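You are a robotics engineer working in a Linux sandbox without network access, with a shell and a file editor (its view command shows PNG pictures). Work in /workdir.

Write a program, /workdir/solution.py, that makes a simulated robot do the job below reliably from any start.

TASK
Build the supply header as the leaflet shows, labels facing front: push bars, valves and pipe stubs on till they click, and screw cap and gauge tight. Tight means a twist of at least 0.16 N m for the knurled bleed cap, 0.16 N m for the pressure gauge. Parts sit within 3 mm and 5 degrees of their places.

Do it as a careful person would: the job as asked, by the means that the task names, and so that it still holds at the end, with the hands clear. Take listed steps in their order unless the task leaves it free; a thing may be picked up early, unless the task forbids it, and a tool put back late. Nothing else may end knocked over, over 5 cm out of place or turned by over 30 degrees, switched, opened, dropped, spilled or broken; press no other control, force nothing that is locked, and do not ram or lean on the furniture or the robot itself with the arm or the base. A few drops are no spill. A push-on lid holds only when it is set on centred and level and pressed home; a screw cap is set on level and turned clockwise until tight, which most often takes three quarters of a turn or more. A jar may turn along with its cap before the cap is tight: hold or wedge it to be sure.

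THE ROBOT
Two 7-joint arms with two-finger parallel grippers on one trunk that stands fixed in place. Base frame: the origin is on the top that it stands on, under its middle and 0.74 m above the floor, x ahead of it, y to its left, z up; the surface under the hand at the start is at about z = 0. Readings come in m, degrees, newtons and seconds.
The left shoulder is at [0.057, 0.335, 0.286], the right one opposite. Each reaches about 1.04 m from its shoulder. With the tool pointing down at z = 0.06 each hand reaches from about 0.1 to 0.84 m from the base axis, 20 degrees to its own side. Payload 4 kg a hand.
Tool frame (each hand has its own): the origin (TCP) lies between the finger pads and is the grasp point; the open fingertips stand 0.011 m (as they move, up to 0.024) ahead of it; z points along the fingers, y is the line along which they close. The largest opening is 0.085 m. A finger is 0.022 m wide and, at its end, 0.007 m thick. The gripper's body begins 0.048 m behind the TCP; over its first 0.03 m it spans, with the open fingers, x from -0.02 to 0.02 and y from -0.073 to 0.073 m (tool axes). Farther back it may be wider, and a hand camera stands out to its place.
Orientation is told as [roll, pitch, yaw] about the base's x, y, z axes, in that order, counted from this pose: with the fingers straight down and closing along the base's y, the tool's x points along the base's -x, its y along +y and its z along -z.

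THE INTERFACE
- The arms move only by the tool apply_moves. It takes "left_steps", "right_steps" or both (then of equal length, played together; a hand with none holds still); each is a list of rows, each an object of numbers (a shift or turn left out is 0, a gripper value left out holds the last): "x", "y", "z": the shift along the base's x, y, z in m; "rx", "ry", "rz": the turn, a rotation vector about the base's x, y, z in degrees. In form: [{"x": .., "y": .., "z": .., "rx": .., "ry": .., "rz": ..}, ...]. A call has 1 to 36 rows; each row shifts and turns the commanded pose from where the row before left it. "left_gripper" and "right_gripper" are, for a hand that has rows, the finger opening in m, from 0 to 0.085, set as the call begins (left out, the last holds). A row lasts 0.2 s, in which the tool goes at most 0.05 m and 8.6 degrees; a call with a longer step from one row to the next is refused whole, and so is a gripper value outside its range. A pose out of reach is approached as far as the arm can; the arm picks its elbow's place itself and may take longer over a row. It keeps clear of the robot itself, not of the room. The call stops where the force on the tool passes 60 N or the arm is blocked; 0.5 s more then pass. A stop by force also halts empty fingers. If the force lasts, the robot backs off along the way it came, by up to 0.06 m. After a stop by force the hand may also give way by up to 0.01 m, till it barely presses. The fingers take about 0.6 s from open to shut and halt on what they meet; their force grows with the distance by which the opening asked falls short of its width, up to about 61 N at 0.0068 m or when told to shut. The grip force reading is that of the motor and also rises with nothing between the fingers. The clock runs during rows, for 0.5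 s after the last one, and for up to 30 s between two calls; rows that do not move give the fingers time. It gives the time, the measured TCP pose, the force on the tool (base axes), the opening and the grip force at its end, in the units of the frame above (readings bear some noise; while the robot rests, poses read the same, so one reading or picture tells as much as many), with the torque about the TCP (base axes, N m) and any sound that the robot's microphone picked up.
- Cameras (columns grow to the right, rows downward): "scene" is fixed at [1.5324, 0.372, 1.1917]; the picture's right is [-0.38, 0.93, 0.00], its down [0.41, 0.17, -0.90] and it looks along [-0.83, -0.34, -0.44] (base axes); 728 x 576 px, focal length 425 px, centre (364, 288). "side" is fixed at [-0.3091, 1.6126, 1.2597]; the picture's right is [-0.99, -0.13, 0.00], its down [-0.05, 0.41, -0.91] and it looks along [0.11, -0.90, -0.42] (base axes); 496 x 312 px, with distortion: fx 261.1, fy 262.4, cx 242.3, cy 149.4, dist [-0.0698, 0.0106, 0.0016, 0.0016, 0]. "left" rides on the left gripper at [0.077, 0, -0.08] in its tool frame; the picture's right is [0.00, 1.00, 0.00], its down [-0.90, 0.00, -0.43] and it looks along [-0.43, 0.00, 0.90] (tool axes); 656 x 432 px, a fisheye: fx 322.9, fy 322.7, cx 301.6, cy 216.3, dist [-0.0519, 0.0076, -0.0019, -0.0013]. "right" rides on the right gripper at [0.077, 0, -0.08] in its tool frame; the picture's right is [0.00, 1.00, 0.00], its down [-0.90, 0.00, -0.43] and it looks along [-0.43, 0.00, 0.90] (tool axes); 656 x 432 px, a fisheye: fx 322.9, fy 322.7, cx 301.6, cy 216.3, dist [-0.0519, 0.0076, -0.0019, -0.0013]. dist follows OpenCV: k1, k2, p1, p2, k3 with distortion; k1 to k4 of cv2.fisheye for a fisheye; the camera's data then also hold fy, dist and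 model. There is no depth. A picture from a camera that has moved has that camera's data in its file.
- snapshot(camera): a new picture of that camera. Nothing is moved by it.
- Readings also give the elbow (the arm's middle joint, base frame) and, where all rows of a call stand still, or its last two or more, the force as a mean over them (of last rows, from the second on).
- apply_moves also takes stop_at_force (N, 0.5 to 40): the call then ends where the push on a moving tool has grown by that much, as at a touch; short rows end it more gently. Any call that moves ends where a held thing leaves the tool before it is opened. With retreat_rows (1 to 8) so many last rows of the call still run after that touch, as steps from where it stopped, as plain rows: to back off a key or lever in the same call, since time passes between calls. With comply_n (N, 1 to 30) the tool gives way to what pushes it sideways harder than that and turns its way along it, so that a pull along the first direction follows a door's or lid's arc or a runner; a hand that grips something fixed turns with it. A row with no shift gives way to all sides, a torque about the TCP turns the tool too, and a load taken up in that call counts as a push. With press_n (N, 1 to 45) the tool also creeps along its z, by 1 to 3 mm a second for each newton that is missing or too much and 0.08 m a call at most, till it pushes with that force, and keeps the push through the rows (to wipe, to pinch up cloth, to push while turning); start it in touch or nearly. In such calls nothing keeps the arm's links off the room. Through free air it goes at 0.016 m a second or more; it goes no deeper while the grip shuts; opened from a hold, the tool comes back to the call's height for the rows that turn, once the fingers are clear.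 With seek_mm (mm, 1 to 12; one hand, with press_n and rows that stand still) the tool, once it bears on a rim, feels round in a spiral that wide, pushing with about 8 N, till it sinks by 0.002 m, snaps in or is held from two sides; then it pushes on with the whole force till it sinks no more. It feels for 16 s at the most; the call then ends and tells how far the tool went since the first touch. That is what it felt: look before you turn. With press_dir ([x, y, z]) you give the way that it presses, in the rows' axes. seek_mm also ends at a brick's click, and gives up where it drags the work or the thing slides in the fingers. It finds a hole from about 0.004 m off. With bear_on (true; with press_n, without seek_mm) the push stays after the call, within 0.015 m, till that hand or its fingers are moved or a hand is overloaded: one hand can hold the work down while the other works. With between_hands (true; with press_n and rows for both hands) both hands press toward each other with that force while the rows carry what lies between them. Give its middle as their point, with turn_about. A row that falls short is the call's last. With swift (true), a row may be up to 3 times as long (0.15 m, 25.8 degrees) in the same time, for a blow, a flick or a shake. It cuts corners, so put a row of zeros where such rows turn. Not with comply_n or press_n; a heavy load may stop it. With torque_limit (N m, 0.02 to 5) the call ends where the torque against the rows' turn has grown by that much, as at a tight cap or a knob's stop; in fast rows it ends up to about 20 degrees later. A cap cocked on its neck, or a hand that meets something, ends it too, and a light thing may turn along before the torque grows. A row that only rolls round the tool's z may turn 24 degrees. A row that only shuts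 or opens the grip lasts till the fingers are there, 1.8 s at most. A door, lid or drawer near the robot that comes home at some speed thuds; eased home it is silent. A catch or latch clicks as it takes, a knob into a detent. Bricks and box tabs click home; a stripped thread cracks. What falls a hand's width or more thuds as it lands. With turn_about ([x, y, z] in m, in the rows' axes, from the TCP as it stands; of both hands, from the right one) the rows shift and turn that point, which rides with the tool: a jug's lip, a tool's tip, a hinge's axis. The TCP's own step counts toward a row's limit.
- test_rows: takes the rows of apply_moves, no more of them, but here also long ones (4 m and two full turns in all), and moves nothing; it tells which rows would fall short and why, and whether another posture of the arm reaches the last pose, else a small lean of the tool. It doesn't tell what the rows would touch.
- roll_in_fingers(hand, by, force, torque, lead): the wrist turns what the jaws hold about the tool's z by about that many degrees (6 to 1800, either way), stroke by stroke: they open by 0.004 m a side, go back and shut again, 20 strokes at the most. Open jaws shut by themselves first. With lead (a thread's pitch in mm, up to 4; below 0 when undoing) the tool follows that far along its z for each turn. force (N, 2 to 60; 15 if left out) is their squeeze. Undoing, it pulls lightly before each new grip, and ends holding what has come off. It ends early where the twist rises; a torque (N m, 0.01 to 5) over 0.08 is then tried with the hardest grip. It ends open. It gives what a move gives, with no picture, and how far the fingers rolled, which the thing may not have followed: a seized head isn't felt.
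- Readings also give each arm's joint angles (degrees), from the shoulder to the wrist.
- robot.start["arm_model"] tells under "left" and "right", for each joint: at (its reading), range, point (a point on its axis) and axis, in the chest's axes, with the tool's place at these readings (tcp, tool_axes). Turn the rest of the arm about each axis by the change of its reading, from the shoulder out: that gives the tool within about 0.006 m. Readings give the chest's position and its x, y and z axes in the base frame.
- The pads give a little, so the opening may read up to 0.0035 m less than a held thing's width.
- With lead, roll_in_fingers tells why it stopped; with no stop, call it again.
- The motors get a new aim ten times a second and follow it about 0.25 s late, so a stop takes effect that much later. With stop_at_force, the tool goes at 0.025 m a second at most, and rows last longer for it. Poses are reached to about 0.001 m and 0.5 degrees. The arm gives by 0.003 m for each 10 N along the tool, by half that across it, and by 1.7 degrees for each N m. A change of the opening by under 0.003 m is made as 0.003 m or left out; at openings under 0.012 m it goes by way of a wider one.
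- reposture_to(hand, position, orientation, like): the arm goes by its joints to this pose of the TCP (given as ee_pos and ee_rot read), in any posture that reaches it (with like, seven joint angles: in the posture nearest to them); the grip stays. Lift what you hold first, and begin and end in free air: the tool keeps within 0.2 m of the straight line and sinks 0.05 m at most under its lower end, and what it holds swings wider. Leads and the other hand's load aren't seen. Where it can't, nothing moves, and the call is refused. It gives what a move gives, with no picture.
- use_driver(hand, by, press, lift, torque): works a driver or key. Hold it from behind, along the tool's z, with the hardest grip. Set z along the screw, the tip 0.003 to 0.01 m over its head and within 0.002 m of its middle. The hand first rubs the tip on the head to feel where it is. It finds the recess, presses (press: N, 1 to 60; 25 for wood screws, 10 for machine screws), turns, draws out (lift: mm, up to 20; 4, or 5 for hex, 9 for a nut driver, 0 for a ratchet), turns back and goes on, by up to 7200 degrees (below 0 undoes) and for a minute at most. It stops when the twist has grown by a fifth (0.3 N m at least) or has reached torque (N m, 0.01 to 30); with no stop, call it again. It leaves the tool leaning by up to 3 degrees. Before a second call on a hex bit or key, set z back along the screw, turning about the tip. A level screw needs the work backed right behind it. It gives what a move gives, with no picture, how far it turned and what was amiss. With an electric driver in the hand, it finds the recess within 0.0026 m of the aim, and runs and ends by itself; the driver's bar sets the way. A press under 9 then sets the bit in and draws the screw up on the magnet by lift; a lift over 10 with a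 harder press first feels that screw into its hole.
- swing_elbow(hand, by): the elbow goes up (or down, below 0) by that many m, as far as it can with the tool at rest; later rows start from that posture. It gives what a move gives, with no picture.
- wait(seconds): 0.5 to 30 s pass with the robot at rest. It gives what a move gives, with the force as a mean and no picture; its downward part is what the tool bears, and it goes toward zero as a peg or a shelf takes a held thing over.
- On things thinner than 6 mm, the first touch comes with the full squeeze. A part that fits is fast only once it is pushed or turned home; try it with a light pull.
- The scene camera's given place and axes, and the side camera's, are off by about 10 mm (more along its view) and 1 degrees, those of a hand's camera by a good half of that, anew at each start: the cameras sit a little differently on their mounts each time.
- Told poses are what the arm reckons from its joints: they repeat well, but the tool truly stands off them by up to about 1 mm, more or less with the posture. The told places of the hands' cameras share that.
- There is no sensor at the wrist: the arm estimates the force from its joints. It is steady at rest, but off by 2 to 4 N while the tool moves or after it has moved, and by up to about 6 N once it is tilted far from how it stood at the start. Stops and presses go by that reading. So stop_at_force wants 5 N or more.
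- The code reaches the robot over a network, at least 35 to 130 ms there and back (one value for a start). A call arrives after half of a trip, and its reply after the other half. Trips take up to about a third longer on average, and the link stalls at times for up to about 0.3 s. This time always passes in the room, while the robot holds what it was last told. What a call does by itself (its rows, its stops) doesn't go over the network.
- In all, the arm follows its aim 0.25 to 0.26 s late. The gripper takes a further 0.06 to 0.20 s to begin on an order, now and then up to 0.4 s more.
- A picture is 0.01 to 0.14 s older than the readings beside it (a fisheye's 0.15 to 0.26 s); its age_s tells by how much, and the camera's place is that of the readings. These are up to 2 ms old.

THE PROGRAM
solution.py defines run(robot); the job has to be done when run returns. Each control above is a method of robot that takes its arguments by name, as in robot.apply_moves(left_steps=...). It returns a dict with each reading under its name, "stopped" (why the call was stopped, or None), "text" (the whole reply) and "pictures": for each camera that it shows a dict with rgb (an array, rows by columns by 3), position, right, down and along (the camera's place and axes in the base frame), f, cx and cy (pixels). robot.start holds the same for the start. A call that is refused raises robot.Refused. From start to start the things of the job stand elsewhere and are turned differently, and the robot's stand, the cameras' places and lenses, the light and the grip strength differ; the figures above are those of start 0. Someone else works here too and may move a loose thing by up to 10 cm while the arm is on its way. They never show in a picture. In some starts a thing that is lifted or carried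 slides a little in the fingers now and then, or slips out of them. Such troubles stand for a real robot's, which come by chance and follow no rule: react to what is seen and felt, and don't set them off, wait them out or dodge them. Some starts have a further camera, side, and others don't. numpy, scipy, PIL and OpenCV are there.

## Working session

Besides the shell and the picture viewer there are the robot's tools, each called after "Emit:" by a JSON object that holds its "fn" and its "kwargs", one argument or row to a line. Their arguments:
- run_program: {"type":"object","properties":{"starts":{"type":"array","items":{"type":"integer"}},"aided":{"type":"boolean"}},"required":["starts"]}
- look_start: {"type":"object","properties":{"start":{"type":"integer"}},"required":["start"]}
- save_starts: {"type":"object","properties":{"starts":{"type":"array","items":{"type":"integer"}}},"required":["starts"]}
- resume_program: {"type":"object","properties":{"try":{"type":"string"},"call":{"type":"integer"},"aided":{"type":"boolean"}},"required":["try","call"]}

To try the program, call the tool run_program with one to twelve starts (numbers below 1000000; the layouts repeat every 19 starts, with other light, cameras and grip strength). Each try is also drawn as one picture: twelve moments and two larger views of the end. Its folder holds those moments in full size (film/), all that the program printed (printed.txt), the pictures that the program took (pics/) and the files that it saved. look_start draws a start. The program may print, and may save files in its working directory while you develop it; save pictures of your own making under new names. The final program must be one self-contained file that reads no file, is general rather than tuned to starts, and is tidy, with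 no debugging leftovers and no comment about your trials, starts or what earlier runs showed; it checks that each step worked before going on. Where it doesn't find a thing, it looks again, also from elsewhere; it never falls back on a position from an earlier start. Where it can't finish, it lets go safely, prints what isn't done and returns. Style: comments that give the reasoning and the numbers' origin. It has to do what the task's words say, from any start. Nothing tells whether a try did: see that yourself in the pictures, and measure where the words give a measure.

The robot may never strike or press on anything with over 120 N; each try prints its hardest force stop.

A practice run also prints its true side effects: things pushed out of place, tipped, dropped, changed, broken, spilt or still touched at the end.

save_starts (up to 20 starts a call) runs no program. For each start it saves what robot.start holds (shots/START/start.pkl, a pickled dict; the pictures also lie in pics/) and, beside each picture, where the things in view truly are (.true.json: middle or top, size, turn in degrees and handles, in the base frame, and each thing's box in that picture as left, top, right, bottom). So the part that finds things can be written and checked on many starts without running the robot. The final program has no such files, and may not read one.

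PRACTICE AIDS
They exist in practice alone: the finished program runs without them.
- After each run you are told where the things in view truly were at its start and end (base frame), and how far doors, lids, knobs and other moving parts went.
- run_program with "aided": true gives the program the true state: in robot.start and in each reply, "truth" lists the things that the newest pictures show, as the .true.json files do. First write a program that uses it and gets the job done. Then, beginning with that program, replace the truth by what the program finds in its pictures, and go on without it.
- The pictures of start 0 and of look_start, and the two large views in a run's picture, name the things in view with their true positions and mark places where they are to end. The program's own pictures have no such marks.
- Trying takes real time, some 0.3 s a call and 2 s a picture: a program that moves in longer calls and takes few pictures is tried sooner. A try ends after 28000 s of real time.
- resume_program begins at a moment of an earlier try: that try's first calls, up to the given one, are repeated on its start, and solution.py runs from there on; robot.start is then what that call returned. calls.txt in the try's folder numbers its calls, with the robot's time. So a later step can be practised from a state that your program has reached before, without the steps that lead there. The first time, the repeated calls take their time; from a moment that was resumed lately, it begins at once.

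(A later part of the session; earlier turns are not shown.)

```bash
cd /workdir; ls; wc -l src/*.py dev/*.py; ls runs | tail -20
```

```text
dev
pics
runs
shots
solution.py
src
start0
   337 src/p1_motion.py
   236 src/p2_shapes.py
   211 src/p3_vision.py
   264 src/p4_search.py
   156 src/p5_bench.py
   385 src/p6_plan.py
   407 src/p7_work.py
    56 dev/base.py
     7 dev/build.py
    79 dev/cam.py
    69 dev/common.py
    35 dev/dims.py
   124 dev/lib.py
    14 dev/lst.py
    54 dev/m_drop.py
    21 dev/m_erect.py
    11 dev/m_hand.py
     5 dev/m_survey.py
    60 dev/mock.py
    11 dev/show.py
     7 dev/t1.py
    16 dev/t2.py
     8 dev/tail.py
    25 dev/train.py
  2598 total
016_start141
016_start143
016_start145
016_start146
016_start147
016_start148
016_start150
016_start151
017_start134
017_start137
017_start138
017_start139
017_start142
017_start144
017_start149
017_start152
017_start154
017_start155
017_start162
017_start167
```

```bash
cd /workdir; cat src/p1_motion.py
```

```text
import copy
import functools
import itertools

import cv2
import numpy as np
from scipy import ndimage
from scipy.optimize import linear_sum_assignment
from scipy.spatial import ConvexHull
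from scipy.spatial.transform import Rotation

MM = 0.001
UP = np.array([0.0, 0.0, 1.0])


class Trouble(Exception):
    """A step went wrong in a way that calls for a new look and another attempt."""


# ----------------------------------------------------------------------------------------------
# Poses (4 x 4 matrices; metres and degrees)
# ----------------------------------------------------------------------------------------------

def shift(*xyz):
    pose = np.eye(4)
    pose[:3, 3] = np.ravel(xyz)
    return pose


def spin(vector):
    """The turn by a rotation vector in radians."""
    pose = np.eye(4)
    pose[:3, :3] = cv2.Rodrigues(np.asarray(vector, float))[0]
    return pose


def turn(axis, degrees):
    return spin(np.eye(3)["xyz".index(axis)] * np.radians(degrees))


def inverse(pose):
    back = np.eye(4)
    back[:3, :3] = pose[:3, :3].T
    back[:3, 3] = -pose[:3, 3] @ pose[:3, :3]
    return back


def carry(pose, points):
    return points @ pose[:3, :3].T + pose[:3, 3]


def raised(pose, height):
    return shift(0, 0, height) @ pose


def moved_to(pose, position):
    return shift(position - pose[:3, 3]) @ pose


def between(start, end):
    """Shift and rotation vector (radians), in base axes, that lead from one pose to another."""
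    rotation = Rotation.from_matrix(end[:3, :3] @ start[:3, :3].T)
    return np.r_[end[:3, 3] - start[:3, 3], rotation.as_rotvec()]


def stepped(pose, step):
    return moved_to(spin(step[3:]) @ pose, pose[:3, 3] + step[:3])


def wrapped(degrees):
    return (degrees + 180) % 360 - 180


def heading(vector):
    return np.degrees(np.arctan2(vector[1], vector[0]))


def angle(a, b):
    return np.degrees(np.arccos(np.clip(a @ b / np.sqrt((a @ a) * (b @ b)), -1, 1)))


def close(a, b, millimetres, degrees):
    step = between(a, b)
    return np.linalg.norm(step[:3]) < millimetres * MM and np.linalg.norm(step[3:]) < np.radians(degrees)


HAND_DOWN = np.diag([-1.0, 1.0, -1.0, 1.0])     # the tool's axes at roll = pitch = yaw = 0


def tool_pose(position, yaw=0.0, pitch=0.0):
    return shift(position) @ turn("z", yaw) @ turn("y", pitch) @ HAND_DOWN


def yaw_and_lean(tool):
    """Splits a tool's attitude into a yaw and the lean (rotation vector) that comes before it."""
    x, y, z, w = Rotation.from_matrix((tool @ HAND_DOWN)[:3, :3]).as_quat()
    yaw = wrapped(np.degrees(2 * np.arctan2(z, w)))
    return yaw, between(HAND_DOWN, turn("z", -yaw) @ tool)[3:]


# ----------------------------------------------------------------------------------------------
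# The arms
# ----------------------------------------------------------------------------------------------

SWIVEL = 65     # up to this angle the elbow stays above the shoulder, and so above the leaflet


def as_row(step):
    values = np.r_[step[:3], np.degrees(step[3:])]
    return dict(zip(("x", "y", "z", "rx", "ry", "rz"), map(float, values)))


class Arm:
    """One arm: its readings, its kinematics and its moves."""

    def __init__(self, robot, name):
        self.robot, self.name = robot, name
        model = robot.start["arm_model"][name]
        chest = shift(robot.start["chest position"])
        chest[:3, :3] = np.transpose(robot.start["chest axes"])
        self.at = np.radians(model["at"])
        self.low, self.high = np.radians(model["range"]).T
        self.points = carry(chest, np.array(model["point"]))
        self.axes = np.array(model["axis"]) @ chest[:3, :3].T
        self.axes /= np.linalg.norm(self.axes, axis=1, keepdims=True)
        self.shoulder = self.points[1]
        self.clicked = False            # since this was last reset
        self.read(robot.start)
        self.home = self.pose
        self.wrist = np.linalg.norm(self.points[5] - self.pose[:3, 3])    # behind the TCP
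        self.mount = np.zeros(6)        # how its camera sits off the told place
        self.parked = False
        self.barred = []                # poses to which it has found no way

    def read(self, reply):
        self.pose = shift(reply[self.name + "_ee_pos"])
        attitude = Rotation.from_euler("xyz", reply[self.name + "_ee_rot"], degrees=True)
        self.pose[:3, :3] = attitude.as_matrix() @ HAND_DOWN[:3, :3]
        self.joints = np.radians(reply[self.name + "_joint angles"])
        self.opening = reply[self.name + "_grip_width"]
        self.clicked |= any(line.startswith("heard") and "snap" in line for line in reply.get("text", "").split("\n"))
        P(setattr(self, 'force', np.array(reply.get(self.name + "_mean force", reply[self.name + "_wrist_force"]))))
        return reply

    # ---- kinematics

    def chain(self, joints):
        """Tool pose, Jacobian and joint points at these joint angles."""
        link, points, axes = np.eye(4), np.zeros((7, 3)), np.zeros((7, 3))
        for i, change in enumerate(joints - self.at):
            points[i], axes[i] = carry(link, self.points[i]), link[:3, :3] @ self.axes[i]
            step = spin(self.axes[i] * change)
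            step[:3, 3] = self.points[i] - step[:3, :3] @ self.points[i]
            link = link @ step
        tool = link @ self.home
        return tool, np.c_[np.cross(axes, tool[:3, 3] - points), axes].T, points

    def solve(self, goal, joints, reserve=0):
        """The joint angles for a pose by the least joint motion, as the robot's rows go; or None."""
        margin = np.radians(reserve) * (np.arange(7) != 3)
        low, high = self.low + margin, self.high - margin
        joints = np.clip(joints, low, high)
        for _ in range(40):
            tool, jacobian, _ = self.chain(joints)
            error = between(tool, goal)
            if np.abs(error).max() < 5e-4:
                return joints
            free = np.ones(7, bool)
            for _ in range(3):
                active = jacobian * free
                step = active.T @ np.linalg.solve(active @ active.T + 1e-4 * np.eye(6), error)
                stuck = ((joints <= low) & (step < 0)) | ((joints >= high) & (step > 0))
                if not stuck.any():
                    break
                free &= ~stuck
            joints = np.clip(joints + step / max(1, np.abs(step).max() / 0.3), low, high)
        return None

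    def room(self, joints):
        """Degrees from each joint to its nearer end, but for the elbow, which goes by the reach alone."""
        return np.degrees(np.delete(np.minimum(joints - self.low, self.high - joints), 3))

    def follow(self, poses, joints, reserve):
        """How handy a run through these poses is from this posture (more is better), or None if it fails.

        No joint may come within the reserve of its end, where the arm would make do by swinging its
        elbow in a way that is hard to foresee. The swivel is the elbow's angle from its highest place.
        """
        swivel, least = 0, 30
        needed = np.minimum(self.room(joints) - 0.5, reserve)
        for pose in poses:
            joints = self.solve(pose, joints)
            if joints is None or (self.room(joints) < needed).any():
                return None
            elbow, wrist = self.chain(joints)[2][[3, 5]] - self.shoulder
            swivel = max(swivel, angle(np.cross(wrist, elbow), np.cross(wrist, UP)))
            least = min(least, self.room(joints).min())
        return least / 60 + np.cos(np.radians(swivel)) if swivel < SWIVEL else None

    def wrist_at(self, tool):
        return tool[:3, 3] - self.wrist * tool[:3, 2]

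    def stretch(self, tool):
        """Distance from shoulder to wrist, which the elbow's range confines."""
        return np.linalg.norm(self.wrist_at(tool) - self.shoulder)

    def reaches(self, tool):
        # The elbow's ends (145 and 2 degrees) give 0.243 and 0.735 m; the rest is a reserve for
        # corrections and for the lead of the command while pressing.
        return 0.253 < self.stretch(tool) < 0.715 and not any(close(tool, pose, 60, 35) for pose in self.barred)

    def azimuth(self, position):
        return heading(position - self.shoulder)

    def postures(self, poses, reserve):
        """Distinct postures at the first pose from which all the others follow, the handiest first."""
        tried, found, facing = [], [], np.sign(self.axes[0, 2]) * self.azimuth(self.wrist_at(poses[0]))
        for twist, roll in itertools.product((0, -50, 50), (-120, 0, 120)):
            joints = self.solve(poses[0], np.radians([facing + twist, 25, twist, 95, 0, 60, roll]), reserve)
            if joints is not None and all(np.abs(joints - other).max() > np.radians(15) for other in tried):
                tried.append(joints)
                found.append((self.follow(poses, joints, reserve), joints))
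        return [joints for _, joints in sorted((entry for entry in found if entry[0]), key=lambda entry: -entry[0])]

    # ---- moves

    def rows(self, rows, grip=None, **options):
        if grip is not None:
            options[self.name + "_gripper"] = float(np.clip(grip, 0, 0.085))
        self.parked = False
        return self.read(self.robot.apply_moves(**{self.name + "_steps": rows}, **options))

    def rows_through(self, poses, stride):
        """Rows from the measured pose on; a row may be 0.05 m and 8.6 degrees long."""
        rows = []
        for start, end in zip([self.pose] + poses, poses):
            step = between(start, end)
            count = max(np.linalg.norm(step[:3]) / stride, np.degrees(np.linalg.norm(step[3:])) / 8.4)
            count = max(1, int(np.ceil(count)))
            rows += [as_row(step / count)] * count
        return rows

    def move(self, poses, stride=0.045, grip=None, exact=True):
        """Goes through the poses in straight lines; anything that ends the move early is trouble."""
        rows = self.rows_through(list(poses), stride)
        for first in range(0, len(rows), 36):
            reply = self.rows(rows[first:first + 36], grip)
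            if reply["stopped"] or (exact and "out of reach" in reply["text"]):
                raise Trouble(f"{self.name} arm: {reply['stopped'] or 'a pose was out of reach'}")

    def touch(self, goal, force):
        """Goes slowly toward the goal till it is there or meets that much force."""
        return self.rows(self.rows_through([goal], 0.005), stop_at_force=force)

    def press(self, force, rows=8, **options):
        return self.rows([{}] * rows, press_n=force, press_dir=[0, 0, -1], **options)

    def rise(self, height):
        """Straight up and slowly, as when fingers or a part have to come clear of something."""
        self.move([raised(self.pose, height)], stride=0.015, exact=False)

    def grip(self, opening):
        """A single row that stands still lasts till the fingers are there."""
        return self.rows([{}], grip=opening)

    def can(self, poses):
        """Asks the robot itself, which also knows where the arm would meet its own body."""
        poses = poses[::-1][::len(poses) // 36 + 1][::-1]
        rows = [as_row(between(a, b)) for a, b in zip([self.pose] + poses, poses)]
        try:
            return "fall short" not in self.robot.test_rows(**{self.name + "_steps": rows})["text"]
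        except self.robot.Refused:
            return False

    def arc(self, start, end, long_way):
        """Poses that swing round the arm's own foot instead of cutting across it."""
        (yaw0, lean0), (yaw1, lean1) = yaw_and_lean(start), yaw_and_lean(end)
        yaw = wrapped(yaw1 - yaw0)
        yaw -= 360 * np.sign(yaw) * long_way
        polar0, polar1 = ([np.linalg.norm((p[:3, 3] - self.shoulder)[:2]), self.azimuth(p[:3, 3]), p[2, 3]]
                          for p in (start, end))
        change = np.subtract(polar1, polar0)
        length = np.linalg.norm([change[0], np.radians(change[1]) * max(polar0[0], polar1[0]), change[2]])
        turned = abs(yaw) + np.degrees(np.linalg.norm(lean1 - lean0))
        poses = []
        for part in np.linspace(0, 1, int(max(length / 0.085, turned / 16)) + 2)[1:]:
            radius, azimuth, z = polar0 + part * change
            position = self.shoulder * [1, 1, 0] + carry(turn("z", azimuth), np.array([radius, 0, z]))
            poses.append(shift(position) @ turn("z", yaw0 + part * yaw)
                         @ spin(lean0 + part * (lean1 - lean0)) @ HAND_DOWN)
        return poses

    def aloft(self, tool, height):
        """The pose above this one at that height at least, drawn in where that is too far."""
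        high = raised(tool, max(0, height - tool[2, 3]))
        inward = (self.shoulder - high[:3, 3]) * [1, 1, 0]
        while self.stretch(high) > 0.725:
            high = shift(0.01 * inward) @ high
        return high

    def overhead(self, tool):
        """Upright under the wrist, and so high that a change of posture, which may sink by 0.05 m, clears the leaflet."""
        return self.aloft(tool_pose(self.wrist_at(tool) * [1, 1, 0], yaw_and_lean(tool)[0]), 0.38)

    def travel(self, goal, height, then=(), grip=None, reserves=(3,)):
        """Up to a safe height, across and down to the goal, in a posture that suits what follows."""
        start, landing = self.aloft(self.pose, height), [self.aloft(goal, height), goal]
        for reserve, long_way in itertools.product(reserves, (False, True)):
            path = [start] + self.arc(start, landing[0], long_way) + [goal]
            if self.follow(path + list(then), self.joints, reserve) and self.can(path + list(then)):
                return self.move(path, grip=grip)
        # With a joint at its end the rise may fall a little short, which the change of posture makes good.
        self.move([start, self.overhead(self.pose)], grip=grip, exact=False)
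        over = self.overhead(goal)
        onward = [over] + landing + list(then)
        for joints in (self.postures(onward, 3) or self.postures(onward, 0))[:3]:
            try:
                reply = self.read(self.robot.reposture_to(hand=self.name, position=over[:3, 3].tolist(),
                                                          orientation=[0, 0, float(yaw_and_lean(over)[0])],
                                                          like=np.degrees(joints).tolist()))
            except self.robot.Refused:
                continue
            if reply["stopped"]:
                raise Trouble(f"{self.name} arm: {reply['stopped']}")
            if self.can(landing + list(then)):
                return self.move(landing)
        self.barred.append(goal)
        raise Trouble(f"{self.name} arm: no way to {goal[:3, 3].round(3)}")

    def park(self):
        """Stretched out to its own side, so that even its upper arm leans away from the work."""
        if not self.parked:
            azimuth, reach, z = (80, 0.59, 0.35) if self.name == "left" else (-25, 0.36, 0.4)
            spot = self.shoulder * [1, 1, 0] + carry(turn("z", azimuth), np.array([reach, 0, z]))
            self.travel(tool_pose(spot, azimuth - 120), 0.3)
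            self.parked = True
```

```bash
cd /workdir; cat src/p2_shapes.py src/p3_vision.py
```

```text
# ----------------------------------------------------------------------------------------------
# Shapes (given in mm, as measured in calibrated close-up pictures)
# ----------------------------------------------------------------------------------------------

GREY, WOOD, BRASS, COPPER, RED, BLUE, BLACK, WHITE = range(8)


class Solid:
    """A convex piece of one colour: the planes of its faces, and points along its edges."""

    def __init__(self, corners, colour):
        self.corners, self.colour = np.array(corners, float) * MM, colour
        self.middle = self.corners.mean(axis=0)
        self.radius = np.linalg.norm(self.corners - self.middle, axis=1).max()
        hull = ConvexHull(self.corners)
        self.planes = np.unique(hull.equations.round(7), axis=0)
        points, along, faces = [], [], []
        for face, corner in itertools.product(range(len(hull.simplices)), range(3)):
            other = hull.neighbors[face, corner]
            normals = hull.equations[[face, other], :3]
            if other > face and normals[0] @ normals[1] < 0.9999:
                start, end = self.corners[np.delete(hull.simplices[face], corner)]
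                length = np.linalg.norm(end - start)
                count = int(np.ceil(length / max(2 * MM, length / 40)))
                points += [start + (end - start) * (i + 0.5) / count for i in range(count)]
                along += [(end - start) / length] * count
                faces += [normals] * count
        self.points, self.along, self.faces = np.array(points), np.array(along), np.array(faces)

    def moved(self, pose):
        other, rotation = copy.copy(self), pose[:3, :3].T
        other.corners, other.middle, other.points = (carry(pose, p) for p in (self.corners, self.middle, self.points))
        other.along, other.faces, other.planes = self.along @ rotation, self.faces @ rotation, self.planes @ inverse(pose)
        return other

    def depth(self, origin, rays):
        """How far these unit rays go till they meet it."""
        depth = np.full(len(rays), np.inf)
        near = passing(origin, rays, self.middle, self.radius)
        if near.any():
            slope = rays[near] @ self.planes[:, :3].T + 1e-12
            reach = -(self.planes[:, :3] @ origin + self.planes[:, 3]) / slope
            enter = np.where(slope < 0, reach, 0).max(axis=1)
            leave = np.where(slope > 0, reach, np.inf).min(axis=1)
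            depth[near] = np.where((enter < leave) & (enter > 0.02), enter, np.inf)    # not the camera's own case
        return depth


def passing(origin, rays, middle, radius):
    offset = middle - origin
    return offset @ offset - np.maximum(rays @ offset, 0) ** 2 < radius ** 2


def block(xs, ys, zs, colour):
    return Solid(list(itertools.product(xs, ys, zs)), colour)


def lathe(profile, colour, y=0.0):
    """A round piece about an upright axis, from pairs of height and diameter."""
    around = np.radians(np.arange(0, 360, 12))
    return Solid([(d / 2 * np.cos(a), y + d / 2 * np.sin(a), z) for z, d in profile for a in around], colour)


class Shape:
    """Solids in a thing's own frame: z up as it stands in the header, the origin under its foot."""

    def __init__(self, solids):
        self.solids = solids
        self.corners = np.vstack([solid.corners for solid in solids])
        self.middle = (self.corners.min(axis=0) + self.corners.max(axis=0)) / 2
        self.radius = np.linalg.norm(self.corners - self.middle, axis=1).max()

    def skin(self):
        """Points all over it, closer together on its smaller pieces."""
        skin = []
        for solid in self.solids:
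            halves = (solid.corners[:, None] + solid.corners).reshape(-1, 3) / 2
            points = np.vstack([solid.corners, solid.points, halves])
            cells = np.round(points / min(solid.radius / 5, 0.02))
            skin.append(points[np.unique(cells, axis=0, return_index=True)[1]])
        return np.vstack(skin)


class Thing:
    """A shape at a pose in the base frame."""

    def __init__(self, shape, pose):
        self.shape, self.pose = shape, pose

    @property
    def middle(self):
        return carry(self.pose, self.shape.middle)

    @property
    def corners(self):
        return carry(self.pose, self.shape.corners)

    def overlaps(self, other):
        """Seen from above, they share over a third of the smaller one's outline."""
        outlines = [cv2.convexHull(np.float32(thing.corners[:, :2] / MM)) for thing in (self, other)]
        return cv2.intersectConvexConvex(*outlines)[0] > min(map(cv2.contourArea, outlines)) / 3


class Group(Thing):
    """Things that are fixed to each other, as one thing whose frame starts as the base's."""

    def __init__(self, things):
        super().__init__(Shape([solid.moved(thing.pose) for thing in things for solid in thing.shape.solids]), np.eye(4))


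def cast(things, origin, rays):
    """The depth of what each ray meets first, and its colour; the table lies behind everything."""
    depth, colour = np.full(len(rays), np.inf), np.full(len(rays), GREY)
    for thing in things:
        near = np.flatnonzero(passing(origin, rays, thing.middle, thing.shape.radius))
        if len(near):
            start, local = carry(inverse(thing.pose), origin), rays[near] @ thing.pose[:3, :3]
            for solid in thing.shape.solids:
                met = solid.depth(start, local)
                first = met < depth[near]
                depth[near[first]], colour[near[first]] = met[first], solid.colour
    return depth, colour


# Every frame is chosen so that in the finished header its axes are the board's: labels and handles
# face -x, which is the front, and the nipples are at the -y end.
ROWS = {RED: 42, BLUE: -42}         # x of the hot and the cold clips on the board
SPIGOTS, NIPPLE = (85, 28, -29), -83    # y on a bar
BOARD_TOP, CLIP_FLOOR, CAP_HEIGHT = 18, 24, 17.6


def board_shape():
    solids = [block((-80, 80), (-145, 145), (0, BOARD_TOP), WOOD)]
    for (colour, x), end in itertools.product(ROWS.items(), (1, -1)):
        solids.append(block((x - 18.4, x + 18.4), (90, 119) if end > 0 else (-124, -95), (18, CLIP_FLOOR), colour))
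        tab = ((13.3, 24), (18.4, 24), (18.4, 44), (16.3, 44), (13.3, 40))
        solids += [Solid([(x + side * out, end * y, z) for out, z in tab for y in (99, 115)], colour)
                   for side in (1, -1)]
        wall = ((118.5, 24), (124, 24), (124, 35.6), (121, 35.6), (118.5, 32))
        solids.append(Solid([(x + out, end * y, z) for y, z in wall for out in (-12, 12)], colour))
    return Shape(solids)


def bar_shape(colour):
    section = ((13, 0), (13, 21.5), (8.8, 26))
    solids = [Solid([(side * x, y, z) for x, z in section for side in (1, -1) for y in (-118, 118)], BRASS),
              block((-13.2, -12.5), (-90, 90), (6, 18.7), colour),
              lathe([(26, 18), (32, 18)], BRASS, NIPPLE), lathe([(32, 9.8), (41.7, 9.8)], BRASS, NIPPLE)]
    solids += [block((-7.5, 7.5), (y - 13, y + 13), (25.5, 26.2), colour) for y in (56.5, -0.5)]
    for y in SPIGOTS:
        solids += [lathe([(26, 20.7), (30.4, 20.7)], BRASS, y), lathe([(30.4, 15.2), (50, 15.2)], COPPER, y),
                   lathe([(49.5, 12.5), (50.1, 12.5)], BLACK, y)]
    return Shape(solids)


def valve_shape(colour):
    return Shape([lathe([(0, 25), (1, 27), (20, 27), (21.5, 23)], BRASS), lathe([(21.5, 23), (32.5, 23)], BRASS),
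                  lathe([(32.5, 23), (34, 27), (49.5, 27), (51, 24)], BRASS), lathe([(51, 23), (54, 23)], colour),
                  block((-17, -10), (-3, 3), (24, 30), BRASS), block((-22, -17), (-4.8, 4.8), (11.7, 42.3), colour)])


def stub_shape(colour):
    return Shape([lathe([(0, 15), (62.3, 15)], colour), lathe([(62.3, 16.8), (69, 16.8), (70.8, 14)], BLACK)])


def cap_shape():
    return Shape([lathe([(0, 28), (16.5, 28), (CAP_HEIGHT, 26)], BRASS)])


def gauge_shape():
    return Shape([lathe([(0, 27), (18, 27)], BRASS), lathe([(18, 41.8), (34, 41.8), (34.8, 40.2)], BLACK),
                  lathe([(34.3, 38.6), (34.9, 38.6)], WHITE)])


def fingertip(opening):
    """How far the fingertips stand ahead of the TCP: they swing on links 57 mm long."""
    return (np.sqrt(57 ** 2 - (opening / MM / 2 - 5.5) ** 2) - 32.5) * MM


@functools.cache
def hand_shape(opening):
    """Gripper, camera and wrist in the tool's frame, for an opening in whole mm."""
    inner, tip = opening / 2, fingertip(opening * MM) / MM
    finger = [(11, inner, tip), (11, inner + 7.5, tip), (11, inner + 13, tip - 7), (11, inner + 13, tip - 38),
              (11, inner, tip - 38)]
    links = [(13, inner, tip - 38), (14, inner + 31, tip - 42), (17, 63 + opening / 15, -60 - opening / 4),
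             (19, 45, -88), (19, 3, -72)]
    solids = [Solid([(face * x, side * y, z) for x, y, z in piece for face in (1, -1)], BLACK)
              for piece in (finger, links) for side in (1, -1)]
    palm = Solid([(x, side * y, z) for x in (-16, 16) for side in (1, -1) for y, z in ((20, -47), (42, -80), (38, -100))],
                 BLACK)
    return Shape(solids + [palm, lathe([(-100, 78), (-310, 80)], BLACK), block((-56, -30), (-19, 19), (-119, -81), BLACK),
                           block((63, 100), (-20, 20), (-116, -80), BLACK), block((38, 85), (-30, 30), (-166, -100), BLACK)])


class Kind:
    """A sort of part: its shape, the colours that mark it, and the ways in which it can rest."""

    def __init__(self, name, shape, marks, rests, yaws, is_round=False):
        self.name, self.shape, self.marks, self.yaws, self.round = name, shape, marks, yaws, is_round
        self.colours = sorted({solid.colour for solid in shape.solids})
        # Each rest is its pose on a level top, with the middle over the origin.
        self.rests = []
        for rest in rests:
            middle, lowest = carry(rest, shape.middle), carry(rest, shape.corners)[:, 2].min()
            self.rests.append(shift(-middle[0], -middle[1], rest[2, 3] - lowest) @ rest)


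class Part(Thing):
    def __init__(self, kind, pose):
        super().__init__(kind.shape, pose)
        self.kind = kind
        self.measured = True    # not so once it has been set down


STANDING, LYING, HEADFIRST = np.eye(4), turn("x", 90), turn("x", 180)
BOARD = Kind("board", board_shape(), (RED, BLUE), [STANDING], range(0, 360, 6))
RACK = Kind("rack", Shape([block((-47, 47), (-72, 72), (0, 24), WOOD)]), (), [STANDING], range(0, 180, 6))
BASES = (BOARD, RACK)
CAP = Kind("bleed cap", cap_shape(), (), [STANDING, LYING, HEADFIRST], range(0, 180, 20), is_round=True)
GAUGE = Kind("gauge", gauge_shape(), (WHITE,), [STANDING, LYING, HEADFIRST], range(0, 360, 20), is_round=True)
BAR, VALVE, STUB = {}, {}, {}
for hue, word in ((RED, "red"), (BLUE, "blue")):
    BAR[hue] = Kind(word + " bar", bar_shape(hue), (COPPER, hue), [STANDING, turn("y", 90), turn("y", -90)],
                    range(0, 360, 4))
    # A lying valve mostly rolls till its handle touches the top, 22 degrees below level; it can also
    # lie on the handle, or stop on the way.
    VALVE[hue] = Kind(word + " valve", valve_shape(hue), (hue,),
                      [STANDING, *(LYING @ turn("z", roll) for roll in (22, 158, 90, -34, -90, -146)), HEADFIRST],
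                      range(0, 360, 12))
    # The rack's holes are 19 mm deep.
    STUB[hue] = Kind(word + " stub", stub_shape(hue), (hue,), [STANDING, shift(0, 0, -19 * MM), LYING],
                     range(0, 360, 10), is_round=True)


# ----------------------------------------------------------------------------------------------
# Pictures, and fitting shapes to their edges
# ----------------------------------------------------------------------------------------------

COLOURS = [
    (GREY, 2.34, (0.0, 0.0, 0.06), (0.02, 0.02, 0.11)),
    (GREY, 0.66, (0.01, -0.02, -0.44), (0.02, 0.02, 0.16)),
    (WOOD, 0.59, (0.11, -0.2, 0.32), (0.04, 0.02, 0.1)),
    (WOOD, 0.59, (0.19, -0.28, 0.03), (0.02, 0.03, 0.19)),
    (WOOD, 0.32, (0.24, -0.34, -0.31), (0.02, 0.03, 0.29)),
    (BRASS, 0.42, (0.26, -0.68, -0.47), (0.02, 0.05, 0.24)),
    (BRASS, 0.29, (0.21, -0.52, -0.6), (0.03, 0.09, 0.27)),
    (BRASS, 0.24, (0.32, -0.78, -0.68), (0.03, 0.07, 0.21)),
    (BRASS, 0.06, (0.04, -0.21, 0.4), (0.04, 0.17, 0.12)),
    (COPPER, 0.26, (0.63, -0.54, -0.83), (0.06, 0.09, 0.15)),
    (COPPER, 0.04, (0.43, -0.37, -0.11), (0.08, 0.06, 0.21)),
    (RED, 0.35, (1.09, -0.13, -1.03), (0.16, 0.05, 0.4)),
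    (RED, 0.34, (0.84, -0.31, -0.83), (0.17, 0.06, 0.2)),
    (RED, 0.31, (0.82, -0.06, -0.42), (0.14, 0.03, 0.2)),
    (BLUE, 0.38, (-0.19, 0.39, -0.41), (0.05, 0.05, 0.32)),
    (BLUE, 0.33, (-0.39, 0.56, -0.84), (0.1, 0.09, 0.45)),
    (BLUE, 0.28, (0.04, 0.17, -0.75), (0.08, 0.1, 0.21)),
    (BLACK, 0.41, (0.04, -0.01, -0.42), (0.02, 0.02, 0.32)),
    (BLACK, 0.29, (0.07, -0.03, -1.14), (0.03, 0.03, 0.16)),
    (WHITE, 0.3, (0.03, -0.04, 0.41), (0.03, 0.02, 0.15)),
]


def hues(rgb, grey):
    """Log ratios red : green and blue : green, and log brightness, with the table as neutral."""
    red, green, blue = np.moveaxis(np.log(rgb / grey + 0.06), -1, 0)
    return np.stack([red - green, blue - green, (red + green + blue) / 3], axis=-1)


class View:
    """One picture of a hand's fisheye camera."""

    def __init__(self, picture, arm):
        self.arm = arm
        self.image = cv2.GaussianBlur(picture["rgb"].astype(np.float32), (0, 0), 0.6)
        axes = np.transpose([picture["right"], picture["down"], picture["along"]])
        self.told = shift(picture["position"])
        self.told[:3, :3] = Rotation.from_matrix(axes).as_matrix()
        self.focal = np.array([picture["f"], picture.get("fy", picture["f"])])
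        self.centre = np.array([picture["cx"], picture["cy"]])
        self.lens = np.r_[np.asarray(picture["dist"])[::-1], 1.0]
        self.hand = [Thing(hand_shape(round(arm.opening / MM)), arm.pose)]
        self.place()

    def place(self):
        """Takes over the latest estimate of how the camera sits on the hand."""
        self.pose = self.told @ stepped(np.eye(4), self.arm.mount)
        self.clear = ~self.covered(self.hand, 3)

    def pixels(self, points):
        local = carry(inverse(self.pose), points)
        aside = np.hypot(local[..., 0], local[..., 1]) + 1e-12
        off_axis = np.arctan2(aside, local[..., 2])
        scale = off_axis * np.polyval(self.lens, np.minimum(off_axis, 1.2) ** 2) / aside
        return local[..., :2] * scale[..., None] * self.focal + self.centre

    def shows(self, pixels):
        """Inside the frame and inside the lens's circle, which darkens from about 1.03 focal lengths."""
        size = np.array(self.image.shape[1::-1])
        return (((pixels > 2) & (pixels < size - 3)).all(axis=-1)
                & (np.linalg.norm((pixels - self.centre) / self.focal, axis=-1) < 1.0))

    def covered(self, things, grow):
        """The pixels that these things cover, with a border of so many pixels."""
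        mask = np.zeros(self.image.shape[:2], np.uint8)
        for thing in things:
            for solid in thing.shape.solids:
                points = carry(thing.pose, solid.points)
                ahead = (points - self.pose[:3, 3]) @ self.pose[:3, 2] > 0.02
                if ahead.any():
                    cv2.fillConvexPoly(mask, cv2.convexHull(np.int32(self.pixels(points[ahead]) + 0.5)), 1)
        return cv2.dilate(mask, np.ones((2 * grow + 1,) * 2, np.uint8)) > 0

    def find(self, points):
        """Row and column of the points that are neither out of the picture nor behind the hand."""
        pixels = self.pixels(points)
        seen = self.shows(pixels)
        columns, rows = np.int32(pixels[seen] + 0.5).T
        clear = self.clear[rows, columns]
        seen[seen] = clear
        return seen, (rows[clear], columns[clear])

    def colours(self, rgb):
        """How likely these pixel values are of each colour."""
        features = hues(rgb, self.arm.grey).astype(np.float32)
        odds = np.zeros(rgb.shape[:-1] + (8,), np.float32)
        for colour, weight, mean, spread in COLOURS:
            distance = (((features - np.float32(mean)) / np.float32(spread)) ** 2).sum(axis=-1)
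            odds[..., colour] += weight / np.prod(spread) * (1 + distance / 6) ** -4.5
        odds[rgb.min(axis=-1) > 235] = np.eye(8)[WHITE]     # overexposed, so the ratios mean nothing
        return odds / odds.sum(axis=-1, keepdims=True)

    def outline(self, thing, others):
        """Where the thing should show an edge between two colours.

        Gives the points, the shift in space that moves each one outward by a pixel, the colours
        inside and outside, and the solids that they belong to.
        """
        eye = self.pose[:3, 3]
        local_eye = carry(inverse(thing.pose), eye)
        found = []
        for index, solid in enumerate(thing.shape.solids):
            sight = solid.points - local_eye
            facing = np.einsum("nfk,nk->nf", solid.faces, sight)
            rim = facing[:, 0] * facing[:, 1] < 0
            out = np.cross(sight[rim], solid.along[rim])
            out *= np.sign(np.einsum("nfk,nk->n", solid.faces[rim], out))[:, None]
            # An edge that points at the camera is too short in the picture to be found.
            clear = np.linalg.norm(out, axis=1) > 0.15 * np.linalg.norm(sight[rim], axis=1)
            found.append(np.c_[solid.points[rim], out, np.full((rim.sum(), 2), (solid.colour, index))][clear])
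        found = np.vstack(found)
        points = carry(thing.pose, found[:, :3])
        seen = self.shows(self.pixels(points))
        found, points = found[seen], points[seen]
        distance = np.linalg.norm(points - eye, axis=1, keepdims=True)
        out = found[:, 3:6] @ thing.pose[:3, :3].T
        out *= distance / self.focal[0] / np.linalg.norm(out, axis=1, keepdims=True)
        rays = np.vstack([points + k * out - eye for k in (-0.3, -1.6, 0.3, 1.6)])
        rays /= np.linalg.norm(rays, axis=1, keepdims=True)
        depth, colour = (values.reshape(4, -1) for values in cast([thing] + others + self.hand, eye, rays))
        keep = ((colour[:2] == found[:, 6]).all(axis=0) & (colour[2] == colour[3]) & (colour[2] != colour[0])
                & (depth[0] > distance[:, 0] - 4 * MM) & (depth[3] > distance[:, 0] - 8 * MM))
        return points[keep], out[keep], colour[0, keep], colour[3, keep], found[keep, 7].astype(int)

    def edges(self, thing, others, reach):
        """Looks for the outline within so many pixels: points, outward steps, offsets and strengths."""
        points, out, inner, outer, _ = self.outline(thing, others)
        if not len(points):
            return points, out, np.zeros(0), np.zeros(0)
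        steps = np.arange(-2 * int(reach) - 6, 2 * int(reach) + 7) / 2
        start = self.pixels(points)
        lines = (start[:, None] + steps[:, None] * (self.pixels(points + out) - start)[:, None]).astype(np.float32)
        rgb = cv2.remap(self.image, lines[..., 0], lines[..., 1], cv2.INTER_LINEAR)
        odds, each = self.colours(rgb), np.arange(len(points))
        # The right colours 1 to 3 pixels to either side tell an edge from shadows and highlights ...
        side = ndimage.uniform_filter1d(odds[each, :, inner] - odds[each, :, outer], 5, axis=1)
        contrast = np.clip(side[:, 2:-10] - side[:, 10:-2], 0, None) / 2
        # ... and the steepest change of the pixel values tells where exactly it lies.
        slope = np.linalg.norm(rgb[:, 2:] - rgb[:, :-2], axis=2)[:, 4:-4]
        peak = (slope[:, 1:-1] >= slope[:, :-2]) & (slope[:, 1:-1] > slope[:, 2:])
        strength = contrast * peak * slope[:, 1:-1] / (slope[:, 1:-1] + 8)
        best = np.argmax(strength / (1 + (steps[6:-6] / reach) ** 2), axis=1)
        before, at, after = (slope[each, best + k] for k in range(3))
        fine = np.clip((after - before) / (2 * (2 * at - before - after) + 1e-6), -0.5, 0.5)
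        return points, out, steps[6 + best] + fine / 2, strength[each, best]


def solve_step(rows, offsets, weights, slack, drift, scale):
    """The change of the unknowns that meets the edges best, by reweighted least squares.

    An edge counts less from scale pixels off. The unknowns, which have changed by drift so far,
    are held near their first values with the standard deviations in slack.
    """
    step = np.zeros(len(slack))
    for _ in range(6):
        # Neighbouring edge points err alike, so each is taken as no better than one pixel.
        weighted = rows.T * weights / (1 + ((offsets - rows @ step) / scale) ** 2)
        step = np.linalg.solve(weighted @ rows + np.diag(slack ** -2.0), weighted @ offsets - drift / slack ** 2)
    return step


def fit(thing, others, views, slack, reaches=(8, 4, 2), frame=None):
    """Moves a thing onto its edges in the pictures, and tells which share of them it then meets.

    The slack (three in mm, three in degrees) is how far it may be off, in the axes and about the
    origin of the frame; left out, these are the base's axes at the thing's middle.
    """
    slack = np.r_[np.multiply(slack[:3], MM), np.radians(slack[3:])] + 1e-6
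    frame = shift(thing.middle) if frame is None else frame
    first, drift = thing.pose, np.zeros(6)
    for reach in reaches:
        points, out, offsets, strengths = map(np.concatenate, zip(*(view.edges(thing, others, reach) for view in views)))
        across = out / (out ** 2).sum(axis=1, keepdims=True) @ frame[:3, :3]
        rows = np.c_[across, np.cross(carry(inverse(frame), points) - drift[:3], across)]
        step = solve_step(rows, offsets, strengths, slack, drift, reach / 3)
        drift += step
        thing.pose = frame @ stepped(np.eye(4), drift) @ inverse(frame) @ first
    return np.sum((strengths > 0.12) & (np.abs(offsets - rows @ step) < 1.2)) / (len(points) + 10)


def calibrate(things, views, reaches):
    """Fits the cameras' mounts together with the places and yaws of things that rest on the table."""
    arms = list(dict.fromkeys(view.arm for view in views))
    slack = np.r_[np.tile(np.r_[[5 * MM] * 3, [np.radians(0.6)] * 3], len(arms)),
                  np.tile([10 * MM, 10 * MM, np.radians(5)], len(things))]
    for reach in reaches:
        blocks = []
        for view, (index, thing) in itertools.product(views, enumerate(things)):
            points, out, offsets, strengths = view.edges(thing, [t for t in things if t is not thing], reach)
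            across = out / (out ** 2).sum(axis=1, keepdims=True)
            rows = np.zeros((len(points), len(slack)))
            column, own = 6 * arms.index(view.arm), across @ view.told[:3, :3]
            rows[:, column:column + 6] = -np.c_[own, np.cross((points - view.pose[:3, 3]) @ view.told[:3, :3], own)]
            column = 6 * len(arms) + 3 * index
            rows[:, column:column + 3] = np.c_[across[:, :2], np.cross(points - thing.middle, across)[:, 2]]
            blocks.append((rows, offsets, strengths))
        drift = np.r_[np.ravel([arm.mount for arm in arms]), np.zeros(3 * len(things))]
        step = solve_step(*map(np.concatenate, zip(*blocks)), slack, drift, reach / 3)
        for arm, change in zip(arms, step.reshape(-1, 3)[:2 * len(arms)].reshape(-1, 6)):
            arm.mount = arm.mount + change
        for view in views:
            view.place()
        for thing, (x, y, yaw) in zip(things, step[6 * len(arms):].reshape(-1, 3)):
            thing.pose = shift(thing.middle + [x, y, 0]) @ spin(yaw * UP) @ shift(-thing.middle) @ thing.pose
```

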